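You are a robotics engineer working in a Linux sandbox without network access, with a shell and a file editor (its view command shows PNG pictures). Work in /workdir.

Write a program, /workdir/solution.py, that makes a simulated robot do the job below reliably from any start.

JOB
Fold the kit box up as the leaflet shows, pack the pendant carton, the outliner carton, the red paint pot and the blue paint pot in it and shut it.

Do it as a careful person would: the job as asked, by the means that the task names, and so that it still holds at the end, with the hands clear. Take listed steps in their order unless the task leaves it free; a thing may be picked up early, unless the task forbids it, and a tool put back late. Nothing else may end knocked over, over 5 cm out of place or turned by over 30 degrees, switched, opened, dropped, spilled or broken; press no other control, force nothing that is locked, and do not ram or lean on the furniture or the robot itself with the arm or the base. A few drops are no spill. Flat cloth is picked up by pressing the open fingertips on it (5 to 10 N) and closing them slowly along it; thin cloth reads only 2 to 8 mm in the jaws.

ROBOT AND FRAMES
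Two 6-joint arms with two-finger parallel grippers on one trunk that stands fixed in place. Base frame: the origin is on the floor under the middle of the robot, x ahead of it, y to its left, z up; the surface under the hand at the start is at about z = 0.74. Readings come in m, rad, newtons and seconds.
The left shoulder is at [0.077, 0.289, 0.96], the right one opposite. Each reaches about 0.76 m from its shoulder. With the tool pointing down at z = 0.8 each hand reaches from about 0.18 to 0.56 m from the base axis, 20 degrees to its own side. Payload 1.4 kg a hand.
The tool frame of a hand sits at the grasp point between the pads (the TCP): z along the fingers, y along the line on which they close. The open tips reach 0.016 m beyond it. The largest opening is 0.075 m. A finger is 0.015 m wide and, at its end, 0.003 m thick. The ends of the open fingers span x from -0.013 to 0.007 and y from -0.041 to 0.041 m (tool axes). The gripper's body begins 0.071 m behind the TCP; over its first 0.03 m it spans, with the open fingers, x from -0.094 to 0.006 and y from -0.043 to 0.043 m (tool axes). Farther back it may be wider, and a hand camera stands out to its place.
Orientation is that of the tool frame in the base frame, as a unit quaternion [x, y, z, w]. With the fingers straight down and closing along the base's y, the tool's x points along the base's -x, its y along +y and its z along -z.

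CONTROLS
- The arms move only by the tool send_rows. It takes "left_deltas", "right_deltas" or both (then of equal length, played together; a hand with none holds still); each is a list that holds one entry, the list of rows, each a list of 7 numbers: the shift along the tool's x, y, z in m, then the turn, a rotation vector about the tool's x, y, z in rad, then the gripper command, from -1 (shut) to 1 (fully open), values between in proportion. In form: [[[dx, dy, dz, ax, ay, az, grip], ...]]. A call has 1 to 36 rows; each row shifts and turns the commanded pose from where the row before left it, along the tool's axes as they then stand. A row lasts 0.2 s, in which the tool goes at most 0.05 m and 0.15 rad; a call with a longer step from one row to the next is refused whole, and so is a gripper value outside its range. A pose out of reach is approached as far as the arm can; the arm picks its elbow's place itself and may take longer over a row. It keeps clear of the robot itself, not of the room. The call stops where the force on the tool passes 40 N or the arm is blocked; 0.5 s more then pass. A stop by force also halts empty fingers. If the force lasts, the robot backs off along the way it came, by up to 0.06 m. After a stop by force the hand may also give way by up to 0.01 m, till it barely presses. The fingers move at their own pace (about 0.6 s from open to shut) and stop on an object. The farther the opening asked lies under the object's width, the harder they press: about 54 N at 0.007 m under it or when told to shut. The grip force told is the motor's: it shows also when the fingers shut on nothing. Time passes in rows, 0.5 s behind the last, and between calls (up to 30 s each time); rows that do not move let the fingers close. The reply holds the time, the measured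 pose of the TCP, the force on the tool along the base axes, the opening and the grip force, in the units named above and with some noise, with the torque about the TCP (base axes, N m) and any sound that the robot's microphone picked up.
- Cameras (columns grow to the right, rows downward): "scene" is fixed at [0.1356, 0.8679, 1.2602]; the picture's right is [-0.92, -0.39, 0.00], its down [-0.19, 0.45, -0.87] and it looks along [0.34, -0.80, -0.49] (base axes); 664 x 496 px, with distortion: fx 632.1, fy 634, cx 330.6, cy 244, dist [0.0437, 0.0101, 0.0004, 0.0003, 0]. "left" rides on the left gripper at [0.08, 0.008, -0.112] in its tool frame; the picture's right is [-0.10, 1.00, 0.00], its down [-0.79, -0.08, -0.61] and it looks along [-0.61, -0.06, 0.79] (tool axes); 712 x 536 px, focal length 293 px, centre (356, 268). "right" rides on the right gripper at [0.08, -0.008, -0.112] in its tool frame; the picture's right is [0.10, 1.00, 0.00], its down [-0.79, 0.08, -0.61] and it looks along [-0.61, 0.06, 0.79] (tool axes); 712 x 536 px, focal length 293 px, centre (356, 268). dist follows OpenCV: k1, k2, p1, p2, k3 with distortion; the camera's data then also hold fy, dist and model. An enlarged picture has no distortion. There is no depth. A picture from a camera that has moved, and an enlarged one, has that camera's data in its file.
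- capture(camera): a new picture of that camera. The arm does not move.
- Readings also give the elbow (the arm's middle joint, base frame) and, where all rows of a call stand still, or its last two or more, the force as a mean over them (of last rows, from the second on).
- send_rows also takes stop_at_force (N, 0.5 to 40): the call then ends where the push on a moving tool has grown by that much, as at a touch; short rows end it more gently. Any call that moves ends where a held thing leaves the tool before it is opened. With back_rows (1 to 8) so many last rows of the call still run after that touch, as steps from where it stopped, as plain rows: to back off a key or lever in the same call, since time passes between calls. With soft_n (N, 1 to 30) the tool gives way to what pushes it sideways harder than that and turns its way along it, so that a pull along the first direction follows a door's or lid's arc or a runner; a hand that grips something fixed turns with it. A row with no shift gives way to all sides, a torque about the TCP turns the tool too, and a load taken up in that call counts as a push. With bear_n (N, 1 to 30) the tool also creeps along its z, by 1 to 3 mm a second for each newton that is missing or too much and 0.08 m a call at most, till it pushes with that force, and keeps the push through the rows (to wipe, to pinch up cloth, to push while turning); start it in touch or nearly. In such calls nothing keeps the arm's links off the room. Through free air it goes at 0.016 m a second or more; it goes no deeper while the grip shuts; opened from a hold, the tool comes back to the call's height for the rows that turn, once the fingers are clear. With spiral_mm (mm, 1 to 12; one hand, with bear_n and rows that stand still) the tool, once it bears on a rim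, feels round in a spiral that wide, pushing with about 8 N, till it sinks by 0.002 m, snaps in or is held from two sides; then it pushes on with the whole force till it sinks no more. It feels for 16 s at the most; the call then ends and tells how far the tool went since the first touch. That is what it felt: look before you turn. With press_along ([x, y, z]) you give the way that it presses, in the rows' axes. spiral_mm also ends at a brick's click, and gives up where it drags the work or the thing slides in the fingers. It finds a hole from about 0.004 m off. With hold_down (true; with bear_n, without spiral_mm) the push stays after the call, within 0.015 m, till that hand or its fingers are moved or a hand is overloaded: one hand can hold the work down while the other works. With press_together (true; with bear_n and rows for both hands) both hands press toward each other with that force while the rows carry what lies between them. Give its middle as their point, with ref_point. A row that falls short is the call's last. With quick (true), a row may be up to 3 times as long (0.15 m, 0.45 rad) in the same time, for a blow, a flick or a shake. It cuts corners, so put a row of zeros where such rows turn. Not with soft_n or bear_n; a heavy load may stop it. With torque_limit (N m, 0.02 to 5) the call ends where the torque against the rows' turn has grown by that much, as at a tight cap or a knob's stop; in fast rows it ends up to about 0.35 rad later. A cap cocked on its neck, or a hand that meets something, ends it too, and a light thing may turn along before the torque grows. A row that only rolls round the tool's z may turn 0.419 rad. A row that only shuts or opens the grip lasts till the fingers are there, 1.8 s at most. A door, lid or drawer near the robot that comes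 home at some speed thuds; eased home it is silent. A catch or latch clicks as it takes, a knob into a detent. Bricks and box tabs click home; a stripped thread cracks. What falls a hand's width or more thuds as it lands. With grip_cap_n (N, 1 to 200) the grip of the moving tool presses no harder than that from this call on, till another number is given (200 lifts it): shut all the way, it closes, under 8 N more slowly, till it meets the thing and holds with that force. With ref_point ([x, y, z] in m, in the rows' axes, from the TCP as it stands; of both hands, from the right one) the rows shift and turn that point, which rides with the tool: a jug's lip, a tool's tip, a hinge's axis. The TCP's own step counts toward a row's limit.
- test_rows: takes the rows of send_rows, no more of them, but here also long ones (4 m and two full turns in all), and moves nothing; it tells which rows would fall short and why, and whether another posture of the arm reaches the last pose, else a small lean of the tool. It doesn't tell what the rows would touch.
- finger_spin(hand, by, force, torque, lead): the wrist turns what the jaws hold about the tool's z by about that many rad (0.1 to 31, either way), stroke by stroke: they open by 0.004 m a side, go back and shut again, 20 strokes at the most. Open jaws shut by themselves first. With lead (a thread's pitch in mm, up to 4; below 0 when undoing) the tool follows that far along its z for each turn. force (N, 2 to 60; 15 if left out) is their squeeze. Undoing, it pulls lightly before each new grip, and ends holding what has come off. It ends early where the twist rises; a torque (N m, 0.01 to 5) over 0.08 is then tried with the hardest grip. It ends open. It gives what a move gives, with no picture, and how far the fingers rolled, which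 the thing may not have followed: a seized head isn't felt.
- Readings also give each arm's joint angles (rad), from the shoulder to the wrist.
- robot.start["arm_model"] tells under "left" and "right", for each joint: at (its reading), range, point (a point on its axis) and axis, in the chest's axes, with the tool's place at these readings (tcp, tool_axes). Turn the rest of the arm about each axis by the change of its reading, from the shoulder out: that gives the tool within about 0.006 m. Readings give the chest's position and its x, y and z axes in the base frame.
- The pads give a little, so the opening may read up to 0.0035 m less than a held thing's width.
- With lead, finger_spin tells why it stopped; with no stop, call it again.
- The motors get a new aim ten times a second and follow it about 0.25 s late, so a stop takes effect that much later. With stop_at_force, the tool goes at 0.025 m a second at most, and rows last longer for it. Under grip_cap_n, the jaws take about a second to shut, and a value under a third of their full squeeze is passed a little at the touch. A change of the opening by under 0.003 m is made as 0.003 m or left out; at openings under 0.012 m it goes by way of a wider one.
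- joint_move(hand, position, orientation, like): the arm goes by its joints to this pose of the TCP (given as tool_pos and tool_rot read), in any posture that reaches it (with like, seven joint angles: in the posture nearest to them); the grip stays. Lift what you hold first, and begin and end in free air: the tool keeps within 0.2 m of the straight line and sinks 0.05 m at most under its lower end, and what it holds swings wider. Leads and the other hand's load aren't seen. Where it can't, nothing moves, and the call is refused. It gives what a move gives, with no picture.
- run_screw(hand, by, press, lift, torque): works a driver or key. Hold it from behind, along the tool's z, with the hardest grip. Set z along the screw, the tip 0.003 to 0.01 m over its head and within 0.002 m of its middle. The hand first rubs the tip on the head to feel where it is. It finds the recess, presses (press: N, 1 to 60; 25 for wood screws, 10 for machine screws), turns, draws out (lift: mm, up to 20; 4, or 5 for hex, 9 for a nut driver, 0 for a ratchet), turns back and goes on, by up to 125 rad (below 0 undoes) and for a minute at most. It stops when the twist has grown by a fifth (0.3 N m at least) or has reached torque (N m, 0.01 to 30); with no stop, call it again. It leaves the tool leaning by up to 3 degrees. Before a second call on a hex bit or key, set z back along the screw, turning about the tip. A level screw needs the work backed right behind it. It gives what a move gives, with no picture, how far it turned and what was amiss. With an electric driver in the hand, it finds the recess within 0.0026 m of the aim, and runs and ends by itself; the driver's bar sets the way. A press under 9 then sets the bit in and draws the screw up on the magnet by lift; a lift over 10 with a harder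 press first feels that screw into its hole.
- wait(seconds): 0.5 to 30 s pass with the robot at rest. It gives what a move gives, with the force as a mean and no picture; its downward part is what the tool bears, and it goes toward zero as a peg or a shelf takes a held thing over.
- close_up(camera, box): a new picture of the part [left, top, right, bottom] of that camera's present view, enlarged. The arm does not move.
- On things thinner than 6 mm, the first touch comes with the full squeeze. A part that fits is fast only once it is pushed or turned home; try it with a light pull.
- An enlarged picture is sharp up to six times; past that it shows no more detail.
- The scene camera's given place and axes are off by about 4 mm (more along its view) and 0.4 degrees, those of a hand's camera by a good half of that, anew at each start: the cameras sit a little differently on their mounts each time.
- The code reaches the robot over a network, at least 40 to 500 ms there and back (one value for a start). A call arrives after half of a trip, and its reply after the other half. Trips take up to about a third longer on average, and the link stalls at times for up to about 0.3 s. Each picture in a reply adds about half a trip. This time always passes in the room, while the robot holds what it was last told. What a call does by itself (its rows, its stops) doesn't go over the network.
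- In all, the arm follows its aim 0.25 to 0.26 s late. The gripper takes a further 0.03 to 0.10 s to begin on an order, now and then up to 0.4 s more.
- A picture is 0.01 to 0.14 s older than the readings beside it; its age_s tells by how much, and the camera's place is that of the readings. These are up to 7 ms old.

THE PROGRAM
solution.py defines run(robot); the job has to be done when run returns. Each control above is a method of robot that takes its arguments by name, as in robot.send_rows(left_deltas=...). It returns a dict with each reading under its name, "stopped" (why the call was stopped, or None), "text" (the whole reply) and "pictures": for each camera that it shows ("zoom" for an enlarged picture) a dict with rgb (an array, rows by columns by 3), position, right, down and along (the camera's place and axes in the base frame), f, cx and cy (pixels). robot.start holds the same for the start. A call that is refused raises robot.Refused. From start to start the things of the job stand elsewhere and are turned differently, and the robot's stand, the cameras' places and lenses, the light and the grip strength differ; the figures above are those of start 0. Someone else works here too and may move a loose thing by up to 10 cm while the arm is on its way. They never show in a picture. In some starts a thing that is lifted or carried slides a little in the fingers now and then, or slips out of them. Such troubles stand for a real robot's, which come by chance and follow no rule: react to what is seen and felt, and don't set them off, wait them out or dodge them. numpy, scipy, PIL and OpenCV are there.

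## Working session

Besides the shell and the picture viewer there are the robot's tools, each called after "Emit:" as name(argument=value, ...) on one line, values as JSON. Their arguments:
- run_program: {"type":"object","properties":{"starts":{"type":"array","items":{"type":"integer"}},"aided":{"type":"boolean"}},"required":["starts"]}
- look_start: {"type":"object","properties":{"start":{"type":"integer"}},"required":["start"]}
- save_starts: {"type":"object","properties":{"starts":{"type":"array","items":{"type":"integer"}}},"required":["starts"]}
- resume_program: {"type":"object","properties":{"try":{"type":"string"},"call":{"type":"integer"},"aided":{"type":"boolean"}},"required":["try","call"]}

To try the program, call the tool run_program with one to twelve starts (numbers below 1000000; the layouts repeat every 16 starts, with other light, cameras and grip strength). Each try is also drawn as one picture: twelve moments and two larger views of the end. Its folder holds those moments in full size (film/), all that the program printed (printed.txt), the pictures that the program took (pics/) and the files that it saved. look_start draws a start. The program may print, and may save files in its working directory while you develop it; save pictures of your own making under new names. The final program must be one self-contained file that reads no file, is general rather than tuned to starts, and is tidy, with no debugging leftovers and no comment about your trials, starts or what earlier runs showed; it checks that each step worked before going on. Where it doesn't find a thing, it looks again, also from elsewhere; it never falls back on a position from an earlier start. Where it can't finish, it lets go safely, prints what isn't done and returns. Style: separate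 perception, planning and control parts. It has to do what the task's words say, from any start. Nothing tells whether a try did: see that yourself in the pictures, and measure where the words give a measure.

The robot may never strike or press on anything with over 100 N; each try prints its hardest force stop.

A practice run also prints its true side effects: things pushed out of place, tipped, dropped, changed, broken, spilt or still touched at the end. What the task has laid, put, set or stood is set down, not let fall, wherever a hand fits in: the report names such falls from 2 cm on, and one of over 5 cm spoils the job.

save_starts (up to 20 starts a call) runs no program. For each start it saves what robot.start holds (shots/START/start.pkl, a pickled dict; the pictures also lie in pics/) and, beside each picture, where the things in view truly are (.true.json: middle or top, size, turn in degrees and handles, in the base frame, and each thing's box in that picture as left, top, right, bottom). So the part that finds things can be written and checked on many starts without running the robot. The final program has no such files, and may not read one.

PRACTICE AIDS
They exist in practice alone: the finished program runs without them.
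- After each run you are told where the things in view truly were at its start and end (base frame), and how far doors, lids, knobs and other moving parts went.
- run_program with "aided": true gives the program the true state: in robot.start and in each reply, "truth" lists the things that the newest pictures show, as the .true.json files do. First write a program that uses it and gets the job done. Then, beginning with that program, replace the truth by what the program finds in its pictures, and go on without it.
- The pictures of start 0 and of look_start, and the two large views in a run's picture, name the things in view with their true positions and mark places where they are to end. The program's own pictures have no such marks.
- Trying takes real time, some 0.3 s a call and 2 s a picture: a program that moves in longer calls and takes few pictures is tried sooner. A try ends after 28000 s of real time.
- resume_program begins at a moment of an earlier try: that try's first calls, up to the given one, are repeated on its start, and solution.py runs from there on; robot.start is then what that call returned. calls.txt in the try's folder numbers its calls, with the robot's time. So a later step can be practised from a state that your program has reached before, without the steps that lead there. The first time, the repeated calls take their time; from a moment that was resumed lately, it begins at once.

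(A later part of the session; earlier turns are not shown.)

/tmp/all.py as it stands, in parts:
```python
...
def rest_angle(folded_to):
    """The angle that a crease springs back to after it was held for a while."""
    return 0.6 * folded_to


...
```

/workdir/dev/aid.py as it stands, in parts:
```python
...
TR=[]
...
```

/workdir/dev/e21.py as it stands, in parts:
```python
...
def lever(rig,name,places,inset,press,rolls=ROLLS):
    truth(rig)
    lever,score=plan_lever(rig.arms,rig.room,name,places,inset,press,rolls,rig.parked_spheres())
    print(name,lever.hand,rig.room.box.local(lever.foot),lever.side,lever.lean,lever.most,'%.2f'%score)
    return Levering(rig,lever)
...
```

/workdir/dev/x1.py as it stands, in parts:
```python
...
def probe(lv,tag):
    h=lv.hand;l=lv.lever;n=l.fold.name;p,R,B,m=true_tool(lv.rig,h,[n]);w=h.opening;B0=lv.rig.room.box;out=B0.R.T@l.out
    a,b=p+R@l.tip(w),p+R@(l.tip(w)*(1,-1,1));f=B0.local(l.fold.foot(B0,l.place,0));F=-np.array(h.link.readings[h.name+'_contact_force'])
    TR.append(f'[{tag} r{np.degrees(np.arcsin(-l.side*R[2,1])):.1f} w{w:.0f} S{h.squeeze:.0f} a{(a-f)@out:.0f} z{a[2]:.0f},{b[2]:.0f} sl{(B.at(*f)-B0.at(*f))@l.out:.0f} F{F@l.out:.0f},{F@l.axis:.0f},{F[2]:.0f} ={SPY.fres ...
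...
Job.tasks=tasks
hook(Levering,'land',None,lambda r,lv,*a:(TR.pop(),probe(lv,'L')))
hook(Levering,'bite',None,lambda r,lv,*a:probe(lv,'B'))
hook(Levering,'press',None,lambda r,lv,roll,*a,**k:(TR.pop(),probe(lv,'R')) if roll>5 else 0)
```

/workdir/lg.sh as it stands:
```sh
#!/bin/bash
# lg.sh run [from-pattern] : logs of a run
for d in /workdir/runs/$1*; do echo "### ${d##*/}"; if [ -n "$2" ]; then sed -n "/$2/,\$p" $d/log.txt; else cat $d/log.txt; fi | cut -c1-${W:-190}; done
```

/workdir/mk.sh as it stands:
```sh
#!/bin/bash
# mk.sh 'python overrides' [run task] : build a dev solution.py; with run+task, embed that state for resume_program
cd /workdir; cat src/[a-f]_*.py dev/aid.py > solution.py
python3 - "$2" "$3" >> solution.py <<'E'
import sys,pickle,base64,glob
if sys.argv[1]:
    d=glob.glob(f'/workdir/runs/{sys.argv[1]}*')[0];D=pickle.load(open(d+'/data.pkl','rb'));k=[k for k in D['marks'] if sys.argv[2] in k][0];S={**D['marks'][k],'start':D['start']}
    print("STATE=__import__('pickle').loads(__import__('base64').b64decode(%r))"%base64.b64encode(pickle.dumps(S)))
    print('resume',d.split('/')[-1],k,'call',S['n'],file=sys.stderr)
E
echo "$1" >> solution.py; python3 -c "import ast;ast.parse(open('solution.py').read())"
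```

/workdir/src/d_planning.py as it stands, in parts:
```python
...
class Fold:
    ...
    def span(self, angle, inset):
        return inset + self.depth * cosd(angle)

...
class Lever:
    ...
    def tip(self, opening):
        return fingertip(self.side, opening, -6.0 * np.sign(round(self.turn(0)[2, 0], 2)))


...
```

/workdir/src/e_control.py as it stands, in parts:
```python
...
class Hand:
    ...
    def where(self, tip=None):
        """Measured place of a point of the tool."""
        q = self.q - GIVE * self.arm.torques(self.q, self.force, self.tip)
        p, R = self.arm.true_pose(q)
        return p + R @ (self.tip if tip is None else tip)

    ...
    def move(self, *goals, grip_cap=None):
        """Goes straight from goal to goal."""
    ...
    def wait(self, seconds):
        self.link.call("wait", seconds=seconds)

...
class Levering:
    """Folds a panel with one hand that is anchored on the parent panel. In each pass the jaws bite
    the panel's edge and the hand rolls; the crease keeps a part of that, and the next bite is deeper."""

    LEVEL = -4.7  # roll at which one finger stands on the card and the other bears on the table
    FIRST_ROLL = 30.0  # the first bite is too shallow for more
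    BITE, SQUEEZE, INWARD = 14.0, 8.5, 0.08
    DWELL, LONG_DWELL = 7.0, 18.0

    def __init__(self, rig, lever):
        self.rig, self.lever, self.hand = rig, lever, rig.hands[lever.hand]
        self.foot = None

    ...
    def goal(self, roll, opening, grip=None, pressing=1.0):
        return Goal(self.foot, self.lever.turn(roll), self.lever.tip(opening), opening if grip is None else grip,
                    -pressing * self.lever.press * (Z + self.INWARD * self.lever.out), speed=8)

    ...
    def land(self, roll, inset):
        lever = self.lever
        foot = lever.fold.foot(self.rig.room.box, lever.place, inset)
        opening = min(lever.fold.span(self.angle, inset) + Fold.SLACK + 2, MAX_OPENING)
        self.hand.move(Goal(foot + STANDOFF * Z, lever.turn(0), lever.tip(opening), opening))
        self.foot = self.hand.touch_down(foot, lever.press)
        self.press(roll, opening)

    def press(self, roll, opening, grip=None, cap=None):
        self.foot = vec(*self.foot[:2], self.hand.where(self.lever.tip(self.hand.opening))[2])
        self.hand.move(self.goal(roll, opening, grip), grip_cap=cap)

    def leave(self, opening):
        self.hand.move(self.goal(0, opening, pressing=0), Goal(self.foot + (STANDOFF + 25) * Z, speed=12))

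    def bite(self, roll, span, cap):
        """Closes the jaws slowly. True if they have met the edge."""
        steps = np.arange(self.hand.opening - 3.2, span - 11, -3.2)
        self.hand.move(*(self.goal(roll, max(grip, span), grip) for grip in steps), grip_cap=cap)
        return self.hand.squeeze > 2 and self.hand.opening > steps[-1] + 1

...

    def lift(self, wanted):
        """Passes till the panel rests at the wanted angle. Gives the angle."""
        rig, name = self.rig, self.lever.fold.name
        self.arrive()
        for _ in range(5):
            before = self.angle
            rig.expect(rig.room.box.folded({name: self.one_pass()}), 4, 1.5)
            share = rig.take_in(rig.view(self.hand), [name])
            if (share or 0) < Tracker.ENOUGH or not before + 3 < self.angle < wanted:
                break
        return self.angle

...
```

Emit:
run_program(starts=[0,9], aided=true)

```text
start 0: the program ran to its end; ended at 402 s after 177 calls; force stops 2, the hardest at 40 N; side effects: none; picture: runs/050_start0/film.png
truly, at the start (base frame, m): kit box middle [0.39, 0.134, 0.741], turned -17.0 degrees; pendant carton middle [0.564, -0.222, 0.75], turned -150.0 degrees; kit box inside top [0.391, 0.136, 0.743], turned -17.0 degrees; outliner carton middle [0.446, -0.129, 0.75], turned -173.0 degrees; red paint pot middle [0.59, -0.005, 0.752], turned 13.0 degrees; blue paint pot middle [0.33, -0.154, 0.752], turned -10.0 degrees; kit box left side middle [0.292, 0.164, 0.741], turned to -0.0 degrees (shut 90.0, open 0.0); kit box left front ear middle [0.261, 0.061, 0.741], turned to -0.0 degrees (shut 90.0, open 0.0); kit box front wall middle [0.359, 0.031, 0.741], turned to -0.0 degrees (shut 90.0, open 0.0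); kit box wall top middle [0.35, 0.002, 0.741], turned to -0.0 degrees (shut 90.0, open 0.0); kit box inner wall middle [0.342, -0.026, 0.741], turned to -0.0 degrees (shut 90.0, open 0.0); kit box left back ear middle [0.323, 0.267, 0.741], turned to 0.0 degrees (shut 90.0, open 0.0); kit box back wall middle [0.422, 0.238, 0.741], turned to -0.0 degrees (shut 90.0, open 0.0); kit box right side middle [0.489, 0.104, 0.741], turned to -0.0 degrees (shut 90.0, open 0.0); kit box right front ear middle [0.458, 0.002, 0.741], turned to -0.0 degrees (shut 90.0, open 0.0); kit box right back ear middle [0.52, 0.207, 0.741], turned to 0.0 degrees (shut 90.0, open 0.0)
truly, at the end (base frame, m): kit box middle [0.381, 0.132, 0.742], turned -16.0 degrees; pendant carton middle [0.564, -0.222, 0.75], turned -150.0 degrees; kit box inside top [0.381, 0.133, 0.743], turned -16.0 degrees; outliner carton middle [0.446, -0.129, 0.75], turned -173.0 degrees; red paint pot middle [0.59, -0.005, 0.752], turned 13.0 degrees; blue paint pot middle [0.33, -0.154, 0.752], turned -10.0 degrees; kit box left back ear middle [0.311, 0.263, 0.742], turned to 0.1 degrees (shut 90.0, open 0.0); kit box left lid wing middle [0.351, 0.363, 0.748], turned to 18.9 degrees (shut 90.0, open 0.0); kit box left side middle [0.282, 0.159, 0.742], turned to 0.3 degrees (shut 90.0, open 0.0); kit box back wall middle [0.41, 0.236, 0.742], turned to 0.0 degrees (shut 90.0, open 0.0); kit box lid middle [0.438, 0.335, 0.741], turned to 0.0 degrees (shut 90.0, open 0.0); kit box lid flap middle [0.464, 0.429, 0.747], turned to 15.1 degrees (shut 90.0, open 0.0); kit box left front ear middle [0.253, 0.056, 0.742], turned to 0.1 degrees (shut 90.0, open 0.0); kit box right lid wing middle [0.527, 0.313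, 0.747], turned to 14.3 degrees (shut 90.0, open 0.0); kit box right back ear middle [0.509, 0.207, 0.742], turned to 0.2 degrees (shut 90.0, open 0.0); kit box inner wall middle [0.336, -0.03, 0.746], turned to 10.2 degrees (shut 90.0, open 0.0)
truly, parts that move: kit box left side turns from 90 (shut) to 0 (open) degrees: -0 at the start, -0 to 0.3 on the way, 0.3 at the end; kit box left front ear turns from 90 (shut) to 0 (open) degrees: -0 at the start, -0 to 0.1 on the way, 0.1 at the end; kit box front wall turns from 90 (shut) to 0 (open) degrees: -0 at the start, -0.4 to 0.2 on the way, 0.1 at the end; kit box wall top turns from 90 (shut) to 0 (open) degrees: -0 at the start, -1.9 to 4.2 on the way, -1.4 at the end; kit box inner wall turns from 90 (shut) to 0 (open) degrees: -0 at the start, -0 to 30 on the way, 10.2 at the end; kit box left back ear turns from 90 (shut) to 0 (open) degrees: 0 at the start, 0 to 0.1 on the way, 0.1 at the end; kit box back wall turns from 90 (shut) to 0 (open) degrees: -0 at the start, -0.1 to 0.1 on the way, 0 at the end; kit box right side turns from 90 (shut) to 0 (open) degrees: -0 at the start, -0 to 0.2 on the way, 0.2 at the end

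start 9: the program ran to its end; ended at 280 s after 142 calls; force stops 0; side effects: none; picture: runs/050_start9/film.png
truly, at the start (base frame, m): kit box middle [0.352, 0.036, 0.741], turned 2.0 degrees; pendant carton middle [0.513, -0.124, 0.75], turned -108.0 degrees; kit box inside top [0.352, 0.038, 0.743], turned 2.0 degrees; outliner carton middle [0.46, -0.248, 0.75], turned 120.0 degrees; red paint pot middle [0.482, -0.34, 0.752], turned 46.0 degrees; blue paint pot middle [0.301, -0.224, 0.752], turned -71.0 degrees; kit box left side middle [0.249, 0.033, 0.741], turned to -0.0 degrees (shut 90.0, open 0.0); kit box left front ear middle [0.252, -0.075, 0.741], turned to -0.0 degrees (shut 90.0, open 0.0); kit box front wall middle [0.355, -0.072, 0.741], turned to -0.0 degrees (shut 90.0, open 0.0); kit box left back ear middle [0.246, 0.14, 0.741], turned to 0.0 degrees (shut 90.0, open 0.0); kit box back wall middle [0.348, 0.144, 0.741], turned to -0.0 degrees (shut 90.0, open 0.0); kit box wall top middle [0.356, -0.102, 0.741], turned to -0.0 degrees (shut 90.0, open 0.0); kit box inner wall middle [0.357, -0.132, 0.741], turned to -0.0 degrees (shut 90.0, open 0.0); kit box right side middle [0.455, 0.039, 0.741], turned to -0.0 degrees (shut 90.0, open 0.0); kit box right front ear middle [0.458, -0.068, 0.741], turned to -0.0 degrees (shut 90.0, open 0.0); kit box right back ear middle [0.451, 0.147, 0.741], turned to 0.0 degrees (shut 90.0, open 0.0)
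truly, at the end (base frame, m): kit box middle [0.348, 0.034, 0.742], turned 2.0 degrees; pendant carton middle [0.513, -0.124, 0.75], turned -108.0 degrees; kit box inside top [0.348, 0.036, 0.743], turned 2.0 degrees; outliner carton middle [0.46, -0.248, 0.75], turned 120.0 degrees; red paint pot middle [0.482, -0.34, 0.752], turned 46.0 degrees; blue paint pot middle [0.301, -0.224, 0.752], turned -71.0 degrees; kit box lid flap middle [0.337, 0.343, 0.749], turned to 20.1 degrees (shut 90.0, open 0.0); kit box left lid wing middle [0.248, 0.246, 0.742], turned to 0.3 degrees (shut 90.0, open 0.0); kit box lid middle [0.341, 0.246, 0.741], turned to 0.1 degrees (shut 90.0, open 0.0); kit box right lid wing middle [0.432, 0.252, 0.748], turned to 17.3 degrees (shut 90.0, open 0.0); kit box left back ear middle [0.241, 0.139, 0.742], turned to 0.1 degrees (shut 90.0, open 0.0); kit box back wall middle [0.344, 0.143, 0.742], turned to -0.1 degrees (shut 90.0, open 0.0); kit box inner wall middle [0.353, -0.133, 0.746], turned to 10.4 degrees (shut 90.0, open 0.0); kit box wall top middle [0.352, -0.104, 0.742], turned to -1.2 degrees (shut 90.0, open 0.0); kit box left front ear middle [0.248, -0.076, 0.742], turned to 0.3 degrees (shut 90.0, open 0.0); kit box right back ear middle [0.446, 0.145, 0.748], turned to 0.1 degrees (shut 90.0, open 0.0)
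truly, parts that move: kit box left side turns from 90 (shut) to 0 (open) degrees: -0 at the start, -0 to -0 on the way, 0 at the end; kit box left front ear turns from 90 (shut) to 0 (open) degrees: -0 at the start, -0 to 0.4 on the way, 0.3 at the end; kit box front wall turns from 90 (shut) to 0 (open) degrees: -0 at the start, -0.8 to 0.7 on the way, -0.2 at the end; kit box left back ear turns from 90 (shut) to 0 (open) degrees: 0 at the start, 0 to 0.1 on the way, 0.1 at the end; kit box back wall turns from 90 (shut) to 0 (open) degrees: -0 at the start, -0.3 to 0.2 on the way, -0.1 at the end; kit box wall top turns from 90 (shut) to 0 (open) degrees: -0 at the start, -2.5 to 0.6 on the way, -1.2 at the end; kit box inner wall turns from 90 (shut) to 0 (open) degrees: -0 at the start, -0.1 to 33.9 on the way, 10.4 at the end; kit box right side turns from 90 (shut) to 0 (open) degrees: -0 at the start, -0 to 34.8 on the way, 14.4 at the end
```

```bash
cd /workdir; W=260 ./lg.sh 050 | grep -v "^  box" | tr '\n' '~' | sed 's/~  lever/ /g;s/~    -\?[0-9]*\/[-(0-9)]* i/ i/g' | tr '~' '\n'
```

```text
### 050_start0
table [ 240 -425] 0 pen[ 560 -228] out[ 446 -135] red[590  -9] blu[ 329 -153]
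== trial (call 33, t 80, real 48)
V3 side-  left [-56 -25] -1 10 36 1.03
STOP 42 stopped in row 6 (left hand): the force on the tool passed its limit at 40 N (the readings
   T the left arm did not get through: stopped in row 6 (left han
    withdraw     -0/-0 i14: [L r-3.1 w75 S0 a-13 z5,1 sl1 F6,-1,-20 =0]
V0 side-  left [-56 -25] -1 10 36 1.03
STOP 59 stopped in row 4 (left hand): the force on the tool passed its limit at 40 N (the readings
   T the left arm did not get through: stopped in row 4 (left han
    withdraw     0/0 i14: [L r-2.9 w74 S0 a-12 z5,1 sl1 F5,-0,-24 =0]
V0 inner  left [   0 -130] 1 0 42 1.30 i4: [L r-2.7 w62 S0 a-3 z5,2 sl0 F6,-5,-26 =0] [B r-2.5 w52 S12 a-2 z4,2 sl1 F-4,4,-21 =0] [R r29.9 w48 S16 a0 z4,28 sl0 F-6,2,-19 =29]
V1 wing-  left [-45 215] -1 -30 36 1.05 i20: [L r-2.7 w74 S0 a-18 z4,1 sl2 F6,3,-24 =0] [B r-2.0 w60 S15 a-14 z3,1 sl4 F-6,-1,-29 =0] [R r33.9 w49 S7 a-7 z5,32 sl5 F-7,-1,-30 =42]
V2 wing+  left [ 45 215] 1 -10 30 0.58 i20: [L r-5.0 w74 S0 a-21 z8,2 sl0 F8,-1,-24 =0] [B r-2.7 w55 S4 a-9 z4,2 sl2 F2,-1,-20 =0]
V3 wing+  left [ 45 215] 1 -10 30 0.59 i20: [L r-3.4 w74 S0 a-22 z6,1 sl0 F12,-2,-22 =0] [B r-1.9 w59 S10 a-14 z4,2 sl1 F-6,3,-17 =1] [R r30.9 w47 S0 a-7 z5,29 sl-4 F-6,-0,-15 =14]
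V3 flap  left [  0 263] -1 0 42 1.30 i20: [L r-2.7 w74 S0 a-18 z6,2 sl1 F8,5,-22 =0] [B r-2.3 w56 S12 a-13 z4,2 sl2 F-3,-1,-18 =0] [R r30.6 w45 S3 a-5 z5,28 sl0 F-7,-2,-13 =36]
DONE
    withdraw     -0/0 i20: [L r-2.7 w74 S0 a-18 z6,2 sl1 F8,5,-22 =0] [B r-2.3 w56 S12 a-13 z4,2 sl2 F-3,-1,-18 =0] [R r30.6 w45 S3 a-5 z5,28 sl0 F-7,-2,-13 =36]
end call 177 t 402
### 050_start9
table [ 235 -475] 0 pen[ 515 -123] out[ 458 -249] red[ 482 -339] blu[ 305 -222]
== trial (call 32, t 62, real 36)
V0 side+  left [56 25] -1 10 36 1.04 i14: [L r-3.1 w74 S0 a-13 z2,-2 sl1 F8,3,-25 =0] [B r-2.5 w63 S10 a-11 z1,-2 sl1 F-4,-2,-19 =0] [R r31.5 w52 S7 a-2 z6,33 sl-1 F-5,-0,-16 =35]
V2 inner  right [   0 -130] 1 10 42 1.26 i4: [L r-3.4 w63 S0 a-3 z6,2 sl1 F6,1,-23 =0] [B r-2.5 w44 S15 a5 z4,2 sl2 F-2,-2,-28 =1] [R r31.9 w44 S14 a3 z6,29 sl1 F-7,-2,-26 =34]
V0 wing+  left [ 45 230] -1 20 36 0.84 i20: [L r-2.8 w74 S0 a-18 z5,1 sl2 F11,-2,-26 =0] [B r-2.0 w57 S14 a-12 z4,2 sl4 F-3,-2,-20 =0] [R r29.9 w46 S0 a-13 z5,27 sl2 F-6,1,-19 =0]
V1 wing+  left [ 45 230] -1 20 36 0.78 i20: [L r-2.6 w74 S0 a-19 z5,2 sl2 F9,-1,-27 =0] [B r-1.7 w60 S16 a-15 z4,2 sl4 F-3,-1,-22 =0] [R r31.3 w51 S8 a-11 z6,33 sl2 F-7,2,-19 =42]
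V1 flap  left [  0 263] -1 0 42 1.30 i20: [L r-1.9 w75 S0 a-20 z5,2 sl1 F6,3,-26 =0] [B r-2.2 w62 S14 a-20 z5,2 sl4 F-3,-2,-24 =0] [R r32.2 w53 S8 a-15 z5,33 sl4 F-6,1,-23 =46]
DONE
    withdraw     -0/0 i20: [L r-1.9 w75 S0 a-20 z5,2 sl1 F6,3,-26 =0] [B r-2.2 w62 S14 a-20 z5,2 sl4 F-3,-2,-24 =0] [R r32.2 w53 S8 a-15 z5,33 sl4 F-6,1,-23 =46]
end call 142 t 280
```

```bash
cd /workdir; python3 - <<'E'
p='src/e_control.py';s=open(p).read()
s=s.replace("LEVEL = -4.7 ","LEVEL = -4.5 ")
a=s.index('    def bite(self');b=s.index('    def lift(self, wanted):')
s=s[:a]+'''    def skim(self, opening):
        """With both fingers down, rolls till the free one just clears the table. Gives that roll."""
        def height():
            anchor = self.lever.tip(opening)
            return self.hand.where(anchor * (1, -1, 1))[2] - self.hand.where(anchor)[2]

        down = height()
        for roll in np.arange(self.LEVEL + 0.5, 1, 0.6):
            self.press(roll, opening)
            if height() > down + 0.35:
                break
        return roll - np.degrees((height() - down - 0.2) / opening)

    def bite(self, roll, span, cap):
        """Closes the jaws slowly. True if they have met the edge."""
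        steps = np.arange(self.hand.opening - 3.2, span - 12, -3.2)
        self.hand.move(*(self.goal(roll, max(grip, span), grip) for grip in steps), grip_cap=cap)
        return self.hand.squeeze > 2 and self.hand.opening > steps[-1] + 1

    def one_pass(self):
        hand, fold, angle = self.hand, self.lever.fold, self.angle
        inset, flat = fold.inset(angle), angle < 8
        rolls = (7, min(self.FIRST_ROLL, self.lever.most)) if flat else np.linspace(0, self.lever.most, 4)[1:]
        self.land(self.LEVEL if flat else 0.0, inset)
        wide, cap = hand.opening, self.BITE if flat else self.SQUEEZE
        if self.bite(self.skim(wide) if flat else 0.0, fold.span(angle, inset) - 2, cap):
            for roll in rolls:
                self.press(roll, hand.opening - 3, max(hand.opening - (17 if flat else 13), 6), cap)
            hand.wait(self.DWELL)
            hand.move(self.goal(roll, hand.opening + 6), self.goal(roll * 0.6, wide), self.goal(0, wide))
            angle = max(angle, rest_angle(angle + roll))
        self.leave(wide)
        return angle

'''+s[b:]
open(p,'w').write(s)
p='dev/x1.py';s=open(p).read()
import re
s=re.sub(r"VARIANTS=.*","VARIANTS=[dict(BITE=12,INWARD=.08,press=23),dict(BITE=10,INWARD=.08,press=20),dict(BITE=14,INWARD=.15,press=25)]",s)
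s=s.replace("(TR.pop(),probe(lv,'R')) if roll>5 else 0)","(TR.pop(),probe(lv,'R') if roll>10 else 0) if roll>-4.4 else 0)\nhook(Levering,'skim',None,lambda r,lv,*a:probe(lv,'K%.1f'%r))")
s=s.replace("(TR.pop(),probe(lv,'L'))","(TR.pop(),probe(lv,'L'))")
open(p,'w').write(s)
E
./mk.sh "$(cat dev/x1.py)"
```

```text
(no output)
```

Emit:
run_program(starts=[0,6,9], aided=true)

```text
start 0: the program ran to its end; ended at 464 s after 200 calls; force stops 1, the hardest at 40 N; side effects: none; picture: runs/051_start0/film.png
truly, at the start (base frame, m): kit box middle [0.39, 0.134, 0.741], turned -17.0 degrees; pendant carton middle [0.564, -0.222, 0.75], turned -150.0 degrees; kit box inside top [0.391, 0.136, 0.743], turned -17.0 degrees; outliner carton middle [0.446, -0.129, 0.75], turned -173.0 degrees; red paint pot middle [0.59, -0.005, 0.752], turned 13.0 degrees; blue paint pot middle [0.33, -0.154, 0.752], turned -10.0 degrees; kit box left side middle [0.292, 0.164, 0.741], turned to -0.0 degrees (shut 90.0, open 0.0); kit box left front ear middle [0.261, 0.061, 0.741], turned to -0.0 degrees (shut 90.0, open 0.0); kit box front wall middle [0.359, 0.031, 0.741], turned to -0.0 degrees (shut 90.0, open 0.0); kit box wall top middle [0.35, 0.002, 0.741], turned to -0.0 degrees (shut 90.0, open 0.0); kit box inner wall middle [0.342, -0.026, 0.741], turned to -0.0 degrees (shut 90.0, open 0.0); kit box left back ear middle [0.323, 0.267, 0.741], turned to 0.0 degrees (shut 90.0, open 0.0); kit box back wall middle [0.422, 0.238, 0.741], turned to -0.0 degrees (shut 90.0, open 0.0); kit box right side middle [0.489, 0.104, 0.741], turned to -0.0 degrees (shut 90.0, open 0.0); kit box right front ear middle [0.458, 0.002, 0.741], turned to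 -0.0 degrees (shut 90.0, open 0.0); kit box right back ear middle [0.52, 0.207, 0.741], turned to 0.0 degrees (shut 90.0, open 0.0)
truly, at the end (base frame, m): kit box middle [0.388, 0.133, 0.742], turned -17.0 degrees; pendant carton middle [0.564, -0.222, 0.75], turned -150.0 degrees; kit box inside top [0.388, 0.135, 0.743], turned -17.0 degrees; outliner carton middle [0.446, -0.129, 0.75], turned -173.0 degrees; red paint pot middle [0.59, -0.005, 0.752], turned 13.0 degrees; blue paint pot middle [0.33, -0.154, 0.752], turned -10.0 degrees; kit box left back ear middle [0.321, 0.266, 0.747], turned to -0.1 degrees (shut 90.0, open 0.0); kit box left lid wing middle [0.362, 0.366, 0.742], turned to 1.0 degrees (shut 90.0, open 0.0); kit box left side middle [0.29, 0.163, 0.747], turned to 12.6 degrees (shut 90.0, open 0.0); kit box back wall middle [0.419, 0.237, 0.742], turned to -0.0 degrees (shut 90.0, open 0.0); kit box lid middle [0.449, 0.335, 0.741], turned to 0.0 degrees (shut 90.0, open 0.0); kit box lid flap middle [0.478, 0.428, 0.748], turned to 17.0 degrees (shut 90.0, open 0.0); kit box left front ear middle [0.258, 0.06, 0.747], turned to -0.1 degrees (shut 90.0, open 0.0); kit box right lid wing middle [0.539, 0.311, 0.742], turned to 0.6 degrees (shut 90.0, open 0.0); kit box right back ear middle [0.518, 0.206, 0.742], turned to 0.1 degrees (shut 90.0, open 0.0); kit box inner wall middle [0.339, -0.027, 0.746], turned to 9.8 degrees (shut 90.0, open 0.0)
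truly, parts that move: kit box left side turns from 90 (shut) to 0 (open) degrees: -0 at the start, -0 to 38 on the way, 12.6 at the end; kit box left front ear turns from 90 (shut) to 0 (open) degrees: -0 at the start, -0.1 to -0 on the way, -0.1 at the end; kit box front wall turns from 90 (shut) to 0 (open) degrees: -0 at the start, -0.2 to 0.1 on the way, 0.1 at the end; kit box wall top turns from 90 (shut) to 0 (open) degrees: -0 at the start, -0.9 to 5.4 on the way, -0.5 at the end; kit box inner wall turns from 90 (shut) to 0 (open) degrees: -0 at the start, -0 to 28.5 on the way, 9.8 at the end; kit box left back ear turns from 90 (shut) to 0 (open) degrees: 0 at the start, -0.1 to 0.1 on the way, -0.1 at the end; kit box back wall turns from 90 (shut) to 0 (open) degrees: -0 at the start, -0.3 to 0.2 on the way, -0 at the end; kit box right side turns from 90 (shut) to 0 (open) degrees: -0 at the start, -0 to 0.1 on the way, 0.1 at the end

start 6: the program ran to its end; ended at 317 s after 144 calls; force stops 0; side effects: none; picture: runs/051_start6/film.png
truly, at the start (base frame, m): kit box middle [0.419, 0.052, 0.741], turned 30.0 degrees; pendant carton middle [0.592, -0.243, 0.75], turned -132.0 degrees; kit box inside top [0.418, 0.054, 0.743], turned 30.0 degrees; outliner carton middle [0.389, -0.195, 0.75], turned -139.0 degrees; red paint pot middle [0.241, -0.331, 0.752], turned 29.0 degrees; blue paint pot middle [0.491, -0.184, 0.752], turned -90.0 degrees; kit box left back ear middle [0.275, 0.093, 0.741], turned to 0.0 degrees (shut 90.0, open 0.0); kit box left side middle [0.329, 0.0, 0.741], turned to -0.0 degrees (shut 90.0, open 0.0); kit box back wall middle [0.364, 0.146, 0.741], turned to -0.0 degrees (shut 90.0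, open 0.0); kit box left lid wing middle [0.231, 0.191, 0.741], turned to 0.0 degrees (shut 90.0, open 0.0); kit box left front ear middle [0.383, -0.093, 0.741], turned to -0.0 degrees (shut 90.0, open 0.0); kit box lid middle [0.312, 0.235, 0.741], turned to -0.0 degrees (shut 90.0, open 0.0); kit box front wall middle [0.473, -0.041, 0.741], turned to -0.0 degrees (shut 90.0, open 0.0); kit box right back ear middle [0.454, 0.197, 0.741], turned to 0.0 degrees (shut 90.0, open 0.0); kit box inner wall middle [0.503, -0.093, 0.741], turned to -0.0 degrees (shut 90.0, open 0.0); kit box right side middle [0.508, 0.104, 0.741], turned to -0.0 degrees (shut 90.0, open 0.0)
truly, at the end (base frame, m): kit box middle [0.416, 0.044, 0.742], turned 33.0 degrees; pendant carton middle [0.592, -0.243, 0.75], turned -132.0 degrees; kit box inside top [0.415, 0.045, 0.743], turned 33.0 degrees; outliner carton middle [0.389, -0.195, 0.75], turned -139.0 degrees; red paint pot middle [0.241, -0.331, 0.752], turned 29.0 degrees; blue paint pot middle [0.491, -0.184, 0.752], turned -90.0 degrees; kit box lid flap middle [0.247, 0.303, 0.742], turned to 0.2 degrees (shut 90.0, open 0.0); kit box lid middle [0.301, 0.221, 0.741], turned to 0.2 degrees (shut 90.0, open 0.0); kit box right lid wing middle [0.376, 0.273, 0.747], turned to 16.5 degrees (shut 90.0, open 0.0); kit box left lid wing middle [0.221, 0.173, 0.742], turned to 0.3 degrees (shut 90.0, open 0.0); kit box back wall middle [0.357, 0.134, 0.742], turned to -0.3 degrees (shut 90.0, open 0.0); kit box right back ear middle [0.443, 0.19, 0.747], turned to 0.1 degrees (shut 90.0, open 0.0); kit box left back ear middle [0.271, 0.078, 0.748], turned to 0.0 degrees (shut 90.0, open 0.0); kit box left front ear middle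 [0.388, -0.102, 0.748], turned to 0.2 degrees (shut 90.0, open 0.0); kit box left side middle [0.33, -0.012, 0.748], turned to 12.7 degrees (shut 90.0, open 0.0); kit box right side middle [0.502, 0.099, 0.746], turned to 10.3 degrees (shut 90.0, open 0.0)
truly, parts that move: kit box left back ear turns from 90 (shut) to 0 (open) degrees: 0 at the start, 0 to 0.1 on the way, 0 at the end; kit box left side turns from 90 (shut) to 0 (open) degrees: -0 at the start, -0 to 12.7 on the way, 12.7 at the end; kit box back wall turns from 90 (shut) to 0 (open) degrees: -0 at the start, -0.4 to 0.4 on the way, -0.3 at the end; kit box left lid wing turns from 90 (shut) to 0 (open) degrees: 0 at the start, 0 to 0.3 on the way, 0.3 at the end; kit box left front ear turns from 90 (shut) to 0 (open) degrees: -0 at the start, -0 to 0.2 on the way, 0.2 at the end; kit box lid turns from 90 (shut) to 0 (open) degrees: -0 at the start, -0.2 to 0.3 on the way, 0.2 at the end; kit box front wall turns from 90 (shut) to 0 (open) degrees: -0 at the start, -0.2 to 0.5 on the way, -0 at the end; kit box right back ear turns from 90 (shut) to 0 (open) degrees: 0 at the start, 0 to 0.1 on the way, 0.1 at the end

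start 9: the program ran to its end; ended at 321 s after 159 calls; force stops 0; side effects: none; picture: runs/051_start9/film.png
truly, at the start (base frame, m): kit box middle [0.352, 0.036, 0.741], turned 2.0 degrees; pendant carton middle [0.513, -0.124, 0.75], turned -108.0 degrees; kit box inside top [0.352, 0.038, 0.743], turned 2.0 degrees; outliner carton middle [0.46, -0.248, 0.75], turned 120.0 degrees; red paint pot middle [0.482, -0.34, 0.752], turned 46.0 degrees; blue paint pot middle [0.301, -0.224, 0.752], turned -71.0 degrees; kit box left side middle [0.249, 0.033, 0.741], turned to -0.0 degrees (shut 90.0, open 0.0); kit box left front ear middle [0.252, -0.075, 0.741], turned to -0.0 degrees (shut 90.0, open 0.0); kit box front wall middle [0.355, -0.072, 0.741], turned to -0.0 degrees (shut 90.0, open 0.0); kit box left back ear middle [0.246, 0.14, 0.741], turned to 0.0 degrees (shut 90.0, open 0.0); kit box back wall middle [0.348, 0.144, 0.741], turned to -0.0 degrees (shut 90.0, open 0.0); kit box wall top middle [0.356, -0.102, 0.741], turned to -0.0 degrees (shut 90.0, open 0.0); kit box inner wall middle [0.357, -0.132, 0.741], turned to -0.0 degrees (shut 90.0, open 0.0); kit box right side middle [0.455, 0.039, 0.741], turned to -0.0 degrees (shut 90.0, open 0.0); kit box right front ear middle [0.458, -0.068, 0.741], turned to -0.0 degrees (shut 90.0, open 0.0); kit box right back ear middle [0.451, 0.147, 0.741], turned to 0.0 degrees (shut 90.0, open 0.0)
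truly, at the end (base frame, m): kit box middle [0.361, 0.034, 0.741], turned 1.0 degrees; pendant carton middle [0.513, -0.124, 0.75], turned -108.0 degrees; kit box inside top [0.361, 0.035, 0.743], turned 1.0 degrees; outliner carton middle [0.46, -0.248, 0.75], turned 120.0 degrees; red paint pot middle [0.482, -0.34, 0.752], turned 46.0 degrees; blue paint pot middle [0.301, -0.224, 0.752], turned -71.0 degrees; kit box left lid wing middle [0.266, 0.247, 0.742], turned to 0.9 degrees (shut 90.0, open 0.0); kit box lid flap middle [0.357, 0.342, 0.749], turned to 18.7 degrees (shut 90.0, open 0.0); kit box lid middle [0.358, 0.245, 0.741], turned to -0.0 degrees (shut 90.0, open 0.0); kit box left back ear middle [0.256, 0.14, 0.742], turned to 0.0 degrees (shut 90.0, open 0.0); kit box right lid wing middle [0.451, 0.249, 0.742], turned to 0.4 degrees (shut 90.0, open 0.0); kit box back wall middle [0.359, 0.142, 0.741], turned to 0.0 degrees (shut 90.0, open 0.0); kit box inner wall middle [0.362, -0.134, 0.746], turned to 9.7 degrees (shut 90.0, open 0.0); kit box wall top middle [0.362, -0.105, 0.742], turned to 0.1 degrees (shut 90.0, open 0.0); kit box left front ear middle [0.259, -0.075, 0.742], turned to -0.0 degrees (shut 90.0, open 0.0); kit box right back ear middle [0.461, 0.142, 0.749], turned to 0.1 degrees (shut 90.0, open 0.0)
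truly, parts that move: kit box left side turns from 90 (shut) to 0 (open) degrees: -0 at the start, -0 to 0.4 on the way, 0.4 at the end; kit box left front ear turns from 90 (shut) to 0 (open) degrees: -0 at the start, -0 to -0 on the way, -0 at the end; kit box front wall turns from 90 (shut) to 0 (open) degrees: -0 at the start, -0.3 to 0.2 on the way, -0 at the end; kit box left back ear turns from 90 (shut) to 0 (open) degrees: 0 at the start, 0 to 0 on the way, 0 at the end; kit box back wall turns from 90 (shut) to 0 (open) degrees: -0 at the start, -0.2 to 0.2 on the way, 0 at the end; kit box wall top turns from 90 (shut) to 0 (open) degrees: -0 at the start, -0.2 to 5.5 on the way, 0.1 at the end; kit box inner wall turns from 90 (shut) to 0 (open) degrees: -0 at the start, -0 to 29.2 on the way, 9.7 at the end; kit box right side turns from 90 (shut) to 0 (open) degrees: -0 at the start, -0 to 39 on the way, 16 at the end
```

```bash
cd /workdir; W=260 ./lg.sh 051 | grep -v "^  box" | tr '\n' '~' | sed 's/~  lever/ /g;s/~    -\?[0-9]*\/[-(0-9)]* i/ i/g' | tr '~' '\n'
```

```text
### 051_start0
table [ 240 -430] 0 pen[ 560 -228] out[ 446 -135] red[590  -9] blu[ 329 -153]
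== trial (call 33, t 80, real 54)
V2 side-  left [-56 -25] -1 20 36 1.03 i14: [L r-2.2 w75 S0 a-13 z4,1 sl1 F4,0,-22 =0] [K-4.3 r-1.8 w75 S0 a-13 z4,1 sl-1 F-5,1,-27 =0] [B r-2.0 w65 S14 a-13 z4,1 sl0 F-6,-1,-28 =0] [R r29.8 w48 S0 a-14 z6,30 sl0 F-10,-1,-26 =0]
V0 side-  left [-56 -25] -1 10 36 1.02 i14: [L r-2.8 w75 S0 a-12 z5,1 sl1 F6,-2,-22 =0] [K-5.0 r-2.0 w75 S0 a-12 z4,1 sl1 F-1,0,-25 =0] [B r-2.4 w61 S10 a-8 z3,0 sl2 F-3,-1,-26 =0] [R r33.1 w52 S6 a-2 z7,35 sl2 F-6,0,-24 =37]
V0 inner  left [   0 -130] 1 0 42 1.30 i4: [L r-2.4 w63 S0 a-2 z4,2 sl0 F6,-5,-25 =0] [K-4.4 r-2.1 w63 S0 a-2 z4,2 sl-0 F-3,3,-22 =0] [B r-2.9 w51 S11 a-2 z4,2 sl0 F-3,0,-20 =0] [R r29.4 w49 S9 a-1 z3,27 sl-0 F-5,1,-19 =28]
V1 wing-  left [-45 215] -1 -30 36 1.05 i20: [L r-2.3 w74 S0 a-18 z4,1 sl1 F6,1,-18 =0] [K-3.2 r-1.7 w74 S0 a-18 z3,1 sl0 F-5,-1,-22 =0] [B r-1.9 w62 S13 a-17 z4,1 sl2 F-6,-1,-24 =0] [R r29.7 w43 S0 a-18 z5,26 sl2 F-7,0,-21 =0]
V2 wing-  left [-45 215] -1 -30 36 1.05
STOP 141 stopped in row 3 (left hand): the force on the tool passed its limit at 40 N (the readings
   T the left arm did not get through: stopped in row 3 (left han
    withdraw     0/0 i20: [L r-2.3 w75 S0 a-22 z4,1 sl2 F4,2,-24 =0] [K-4.2 r-1.8 w75 S0 a-22 z3,1 sl0 F-4,1,-25 =0]
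V2 wing+  left [ 45 215] 1 -10 30 0.51 i20: [L r-3.2 w74 S0 a-19 z6,2 sl0 F8,-1,-27 =0] [K-4.6 r-2.5 w74 S0 a-19 z5,2 sl0 F-1,2,-22 =0] [B r-2.3 w62 S9 a-17 z4,2 sl4 F0,-2,-22 =0] [R r29.3 w27 S0 a-17 z5,18 sl3 F-8,-1,-21 =0]
V0 flap  left [  0 263] -1 0 42 1.30 i20: [L r-2.6 w74 S0 a-21 z6,2 sl1 F7,6,-26 =0] [K-4.6 r-2.0 w74 S0 a-21 z5,2 sl1 F-0,-3,-21 =0] [B r-2.4 w62 S11 a-20 z5,2 sl1 F-3,-3,-21 =0] [R r29.8 w54 S6 a-14 z5,31 sl1 F-7,-0,-19 =41]
DONE
    withdraw     -0/0 i20: [L r-2.6 w74 S0 a-21 z6,2 sl1 F7,6,-26 =0] [K-4.6 r-2.0 w74 S0 a-21 z5,2 sl1 F-0,-3,-21 =0] [B r-2.4 w62 S11 a-20 z5,2 sl1 F-3,-3,-21 =0] [R r29.8 w54 S6 a-14 z5,31 sl1 F-7,-0,-19 =41]
end call 200 t 464
### 051_start6
table [ 240 -520] 0 pen[ 593 -243] out[ 392 -195] red[ 242 -327] blu[ 491 -183]
== trial (call 32, t 66, real 47)
V1 side+  left [56 50] -1 10 42 1.26 i14: [L r-3.0 w74 S0 a-13 z1,-3 sl0 F7,4,-22 =0] [K-4.3 r-2.5 w74 S0 a-13 z1,-2 sl-0 F-3,-5,-17 =0] [B r-2.9 w64 S10 a-11 z1,-3 sl1 F-4,-5,-17 =0] [R r30.2 w54 S6 a-2 z3,30 sl-1 F-7,-2,-15 =34]
V2 side-  left [-56  25] 1 0 42 1.30 i14: [L r-2.1 w75 S0 a-15 z4,2 sl0 F0,4,-22 =0] [K-1.8 r-1.0 w74 S0 a-15 z4,3 sl-0 F-5,-2,-20 =0] [B r-1.5 w67 S9 a-15 z4,3 sl-0 F-6,-2,-24 =0] [R r28.8 w50 S0 a-14 z5,29 sl-0 F-6,-1,-25 =13]
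V0 inner  right [   0 -130] 1 10 42 1.26 i4: [L r-2.1 w64 S0 a-3 z4,2 sl-0 F2,-3,-25 =0] [K-3.0 r-1.9 w64 S0 a-3 z4,2 sl-1 F-2,3,-22 =0] [B r-2.2 w52 S12 a-3 z4,2 sl-1 F-2,4,-21 =0] [R r29.2 w50 S9 a-2 z4,28 sl-1 F-4,1,-24 =28]
V2 wing+  left [ 45 215] -1 0 42 1.30 i20: [L r-2.8 w74 S0 a-19 z6,3 sl1 F6,1,-25 =0] [K-4.9 r-1.9 w75 S0 a-19 z5,3 sl1 F-2,-2,-21 =0] [B r-2.2 w62 S12 a-18 z5,2 sl4 F-4,-2,-21 =0] [R r29.3 w53 S5 a-13 z5,31 sl-2 F-9,1,-19 =39]
DONE
    withdraw     -0/0 i20: [L r-2.8 w74 S0 a-19 z6,3 sl1 F6,1,-25 =0] [K-4.9 r-1.9 w75 S0 a-19 z5,3 sl1 F-2,-2,-21 =0] [B r-2.2 w62 S12 a-18 z5,2 sl4 F-4,-2,-21 =0] [R r29.3 w53 S5 a-13 z5,31 sl-2 F-9,1,-19 =39]
end call 144 t 317
### 051_start9
table [ 235 -475] 0 pen[ 515 -123] out[ 458 -249] red[ 482 -339] blu[ 305 -222]
== trial (call 32, t 64, real 46)
V0 side+  left [56 25] -1 10 36 1.04 i14: [L r-3.2 w74 S0 a-11 z2,-2 sl1 F9,3,-23 =0] [K-4.8 r-2.3 w74 S0 a-11 z2,-1 sl1 F-2,-5,-21 =0] [B r-2.7 w63 S9 a-11 z0,-3 sl2 F-6,-3,-19 =0] [R r29.9 w60 S7 a-10 z4,33 sl0 F-7,-2,-20 =39]
V2 inner  right [   0 -130] 1 10 42 1.26 i4: [L r-2.3 w64 S0 a-3 z4,2 sl0 F4,0,-24 =0] [K-3.6 r-1.9 w64 S0 a-3 z4,2 sl-0 F-3,-4,-25 =0] [B r-2.2 w52 S12 a-3 z4,2 sl0 F-4,-3,-27 =0] [R r29.3 w51 S13 a-3 z3,28 sl-1 F-9,-3,-28 =28]
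V1 wing+  left [ 45 245] -1 20 30 0.76 i20: [L r-3.0 w74 S0 a-15 z4,1 sl2 F9,-0,-24 =0] [K-4.8 r-2.1 w74 S0 a-15 z3,0 sl2 F-0,-1,-18 =0] [B r-1.8 w58 S11 a-13 z4,2 sl8 F-2,-0,-18 =0] [R r29.8 w23 S0 a-14 z5,17 sl7 F-6,1,-14 =0]
V2 wing+  left [ 45 230] -1 20 30 0.71 i20: [L r-2.5 w74 S0 a-16 z5,2 sl2 F8,-2,-28 =0] [K-4.8 r-1.7 w74 S0 a-16 z3,1 sl2 F-2,-3,-23 =0] [B r-2.0 w59 S11 a-15 z4,1 sl6 F-4,-1,-22 =1] [R r29.4 w26 S0 a-15 z5,17 sl4 F-8,0,-22 =0]
V2 flap  left [  0 263] -1 0 42 1.30 i20: [L r-1.8 w74 S0 a-20 z5,2 sl1 F4,2,-26 =0] [K-1.1 r-1.6 w74 S0 a-20 z5,3 sl-0 F-5,-3,-22 =0] [B r-1.1 w62 S12 a-19 z4,3 sl-0 F-5,-2,-22 =1] [R r29.3 w57 S9 a-20 z5,33 sl-0 F-5,3,-28 =44]
DONE
    withdraw     -0/0 i20: [L r-1.8 w74 S0 a-20 z5,2 sl1 F4,2,-26 =0] [K-1.1 r-1.6 w74 S0 a-20 z5,3 sl-0 F-5,-3,-22 =0] [B r-1.1 w62 S12 a-19 z4,3 sl-0 F-5,-2,-22 =1] [R r29.3 w57 S9 a-20 z5,33 sl-0 F-5,3,-28 =44]
end call 159 t 321
```

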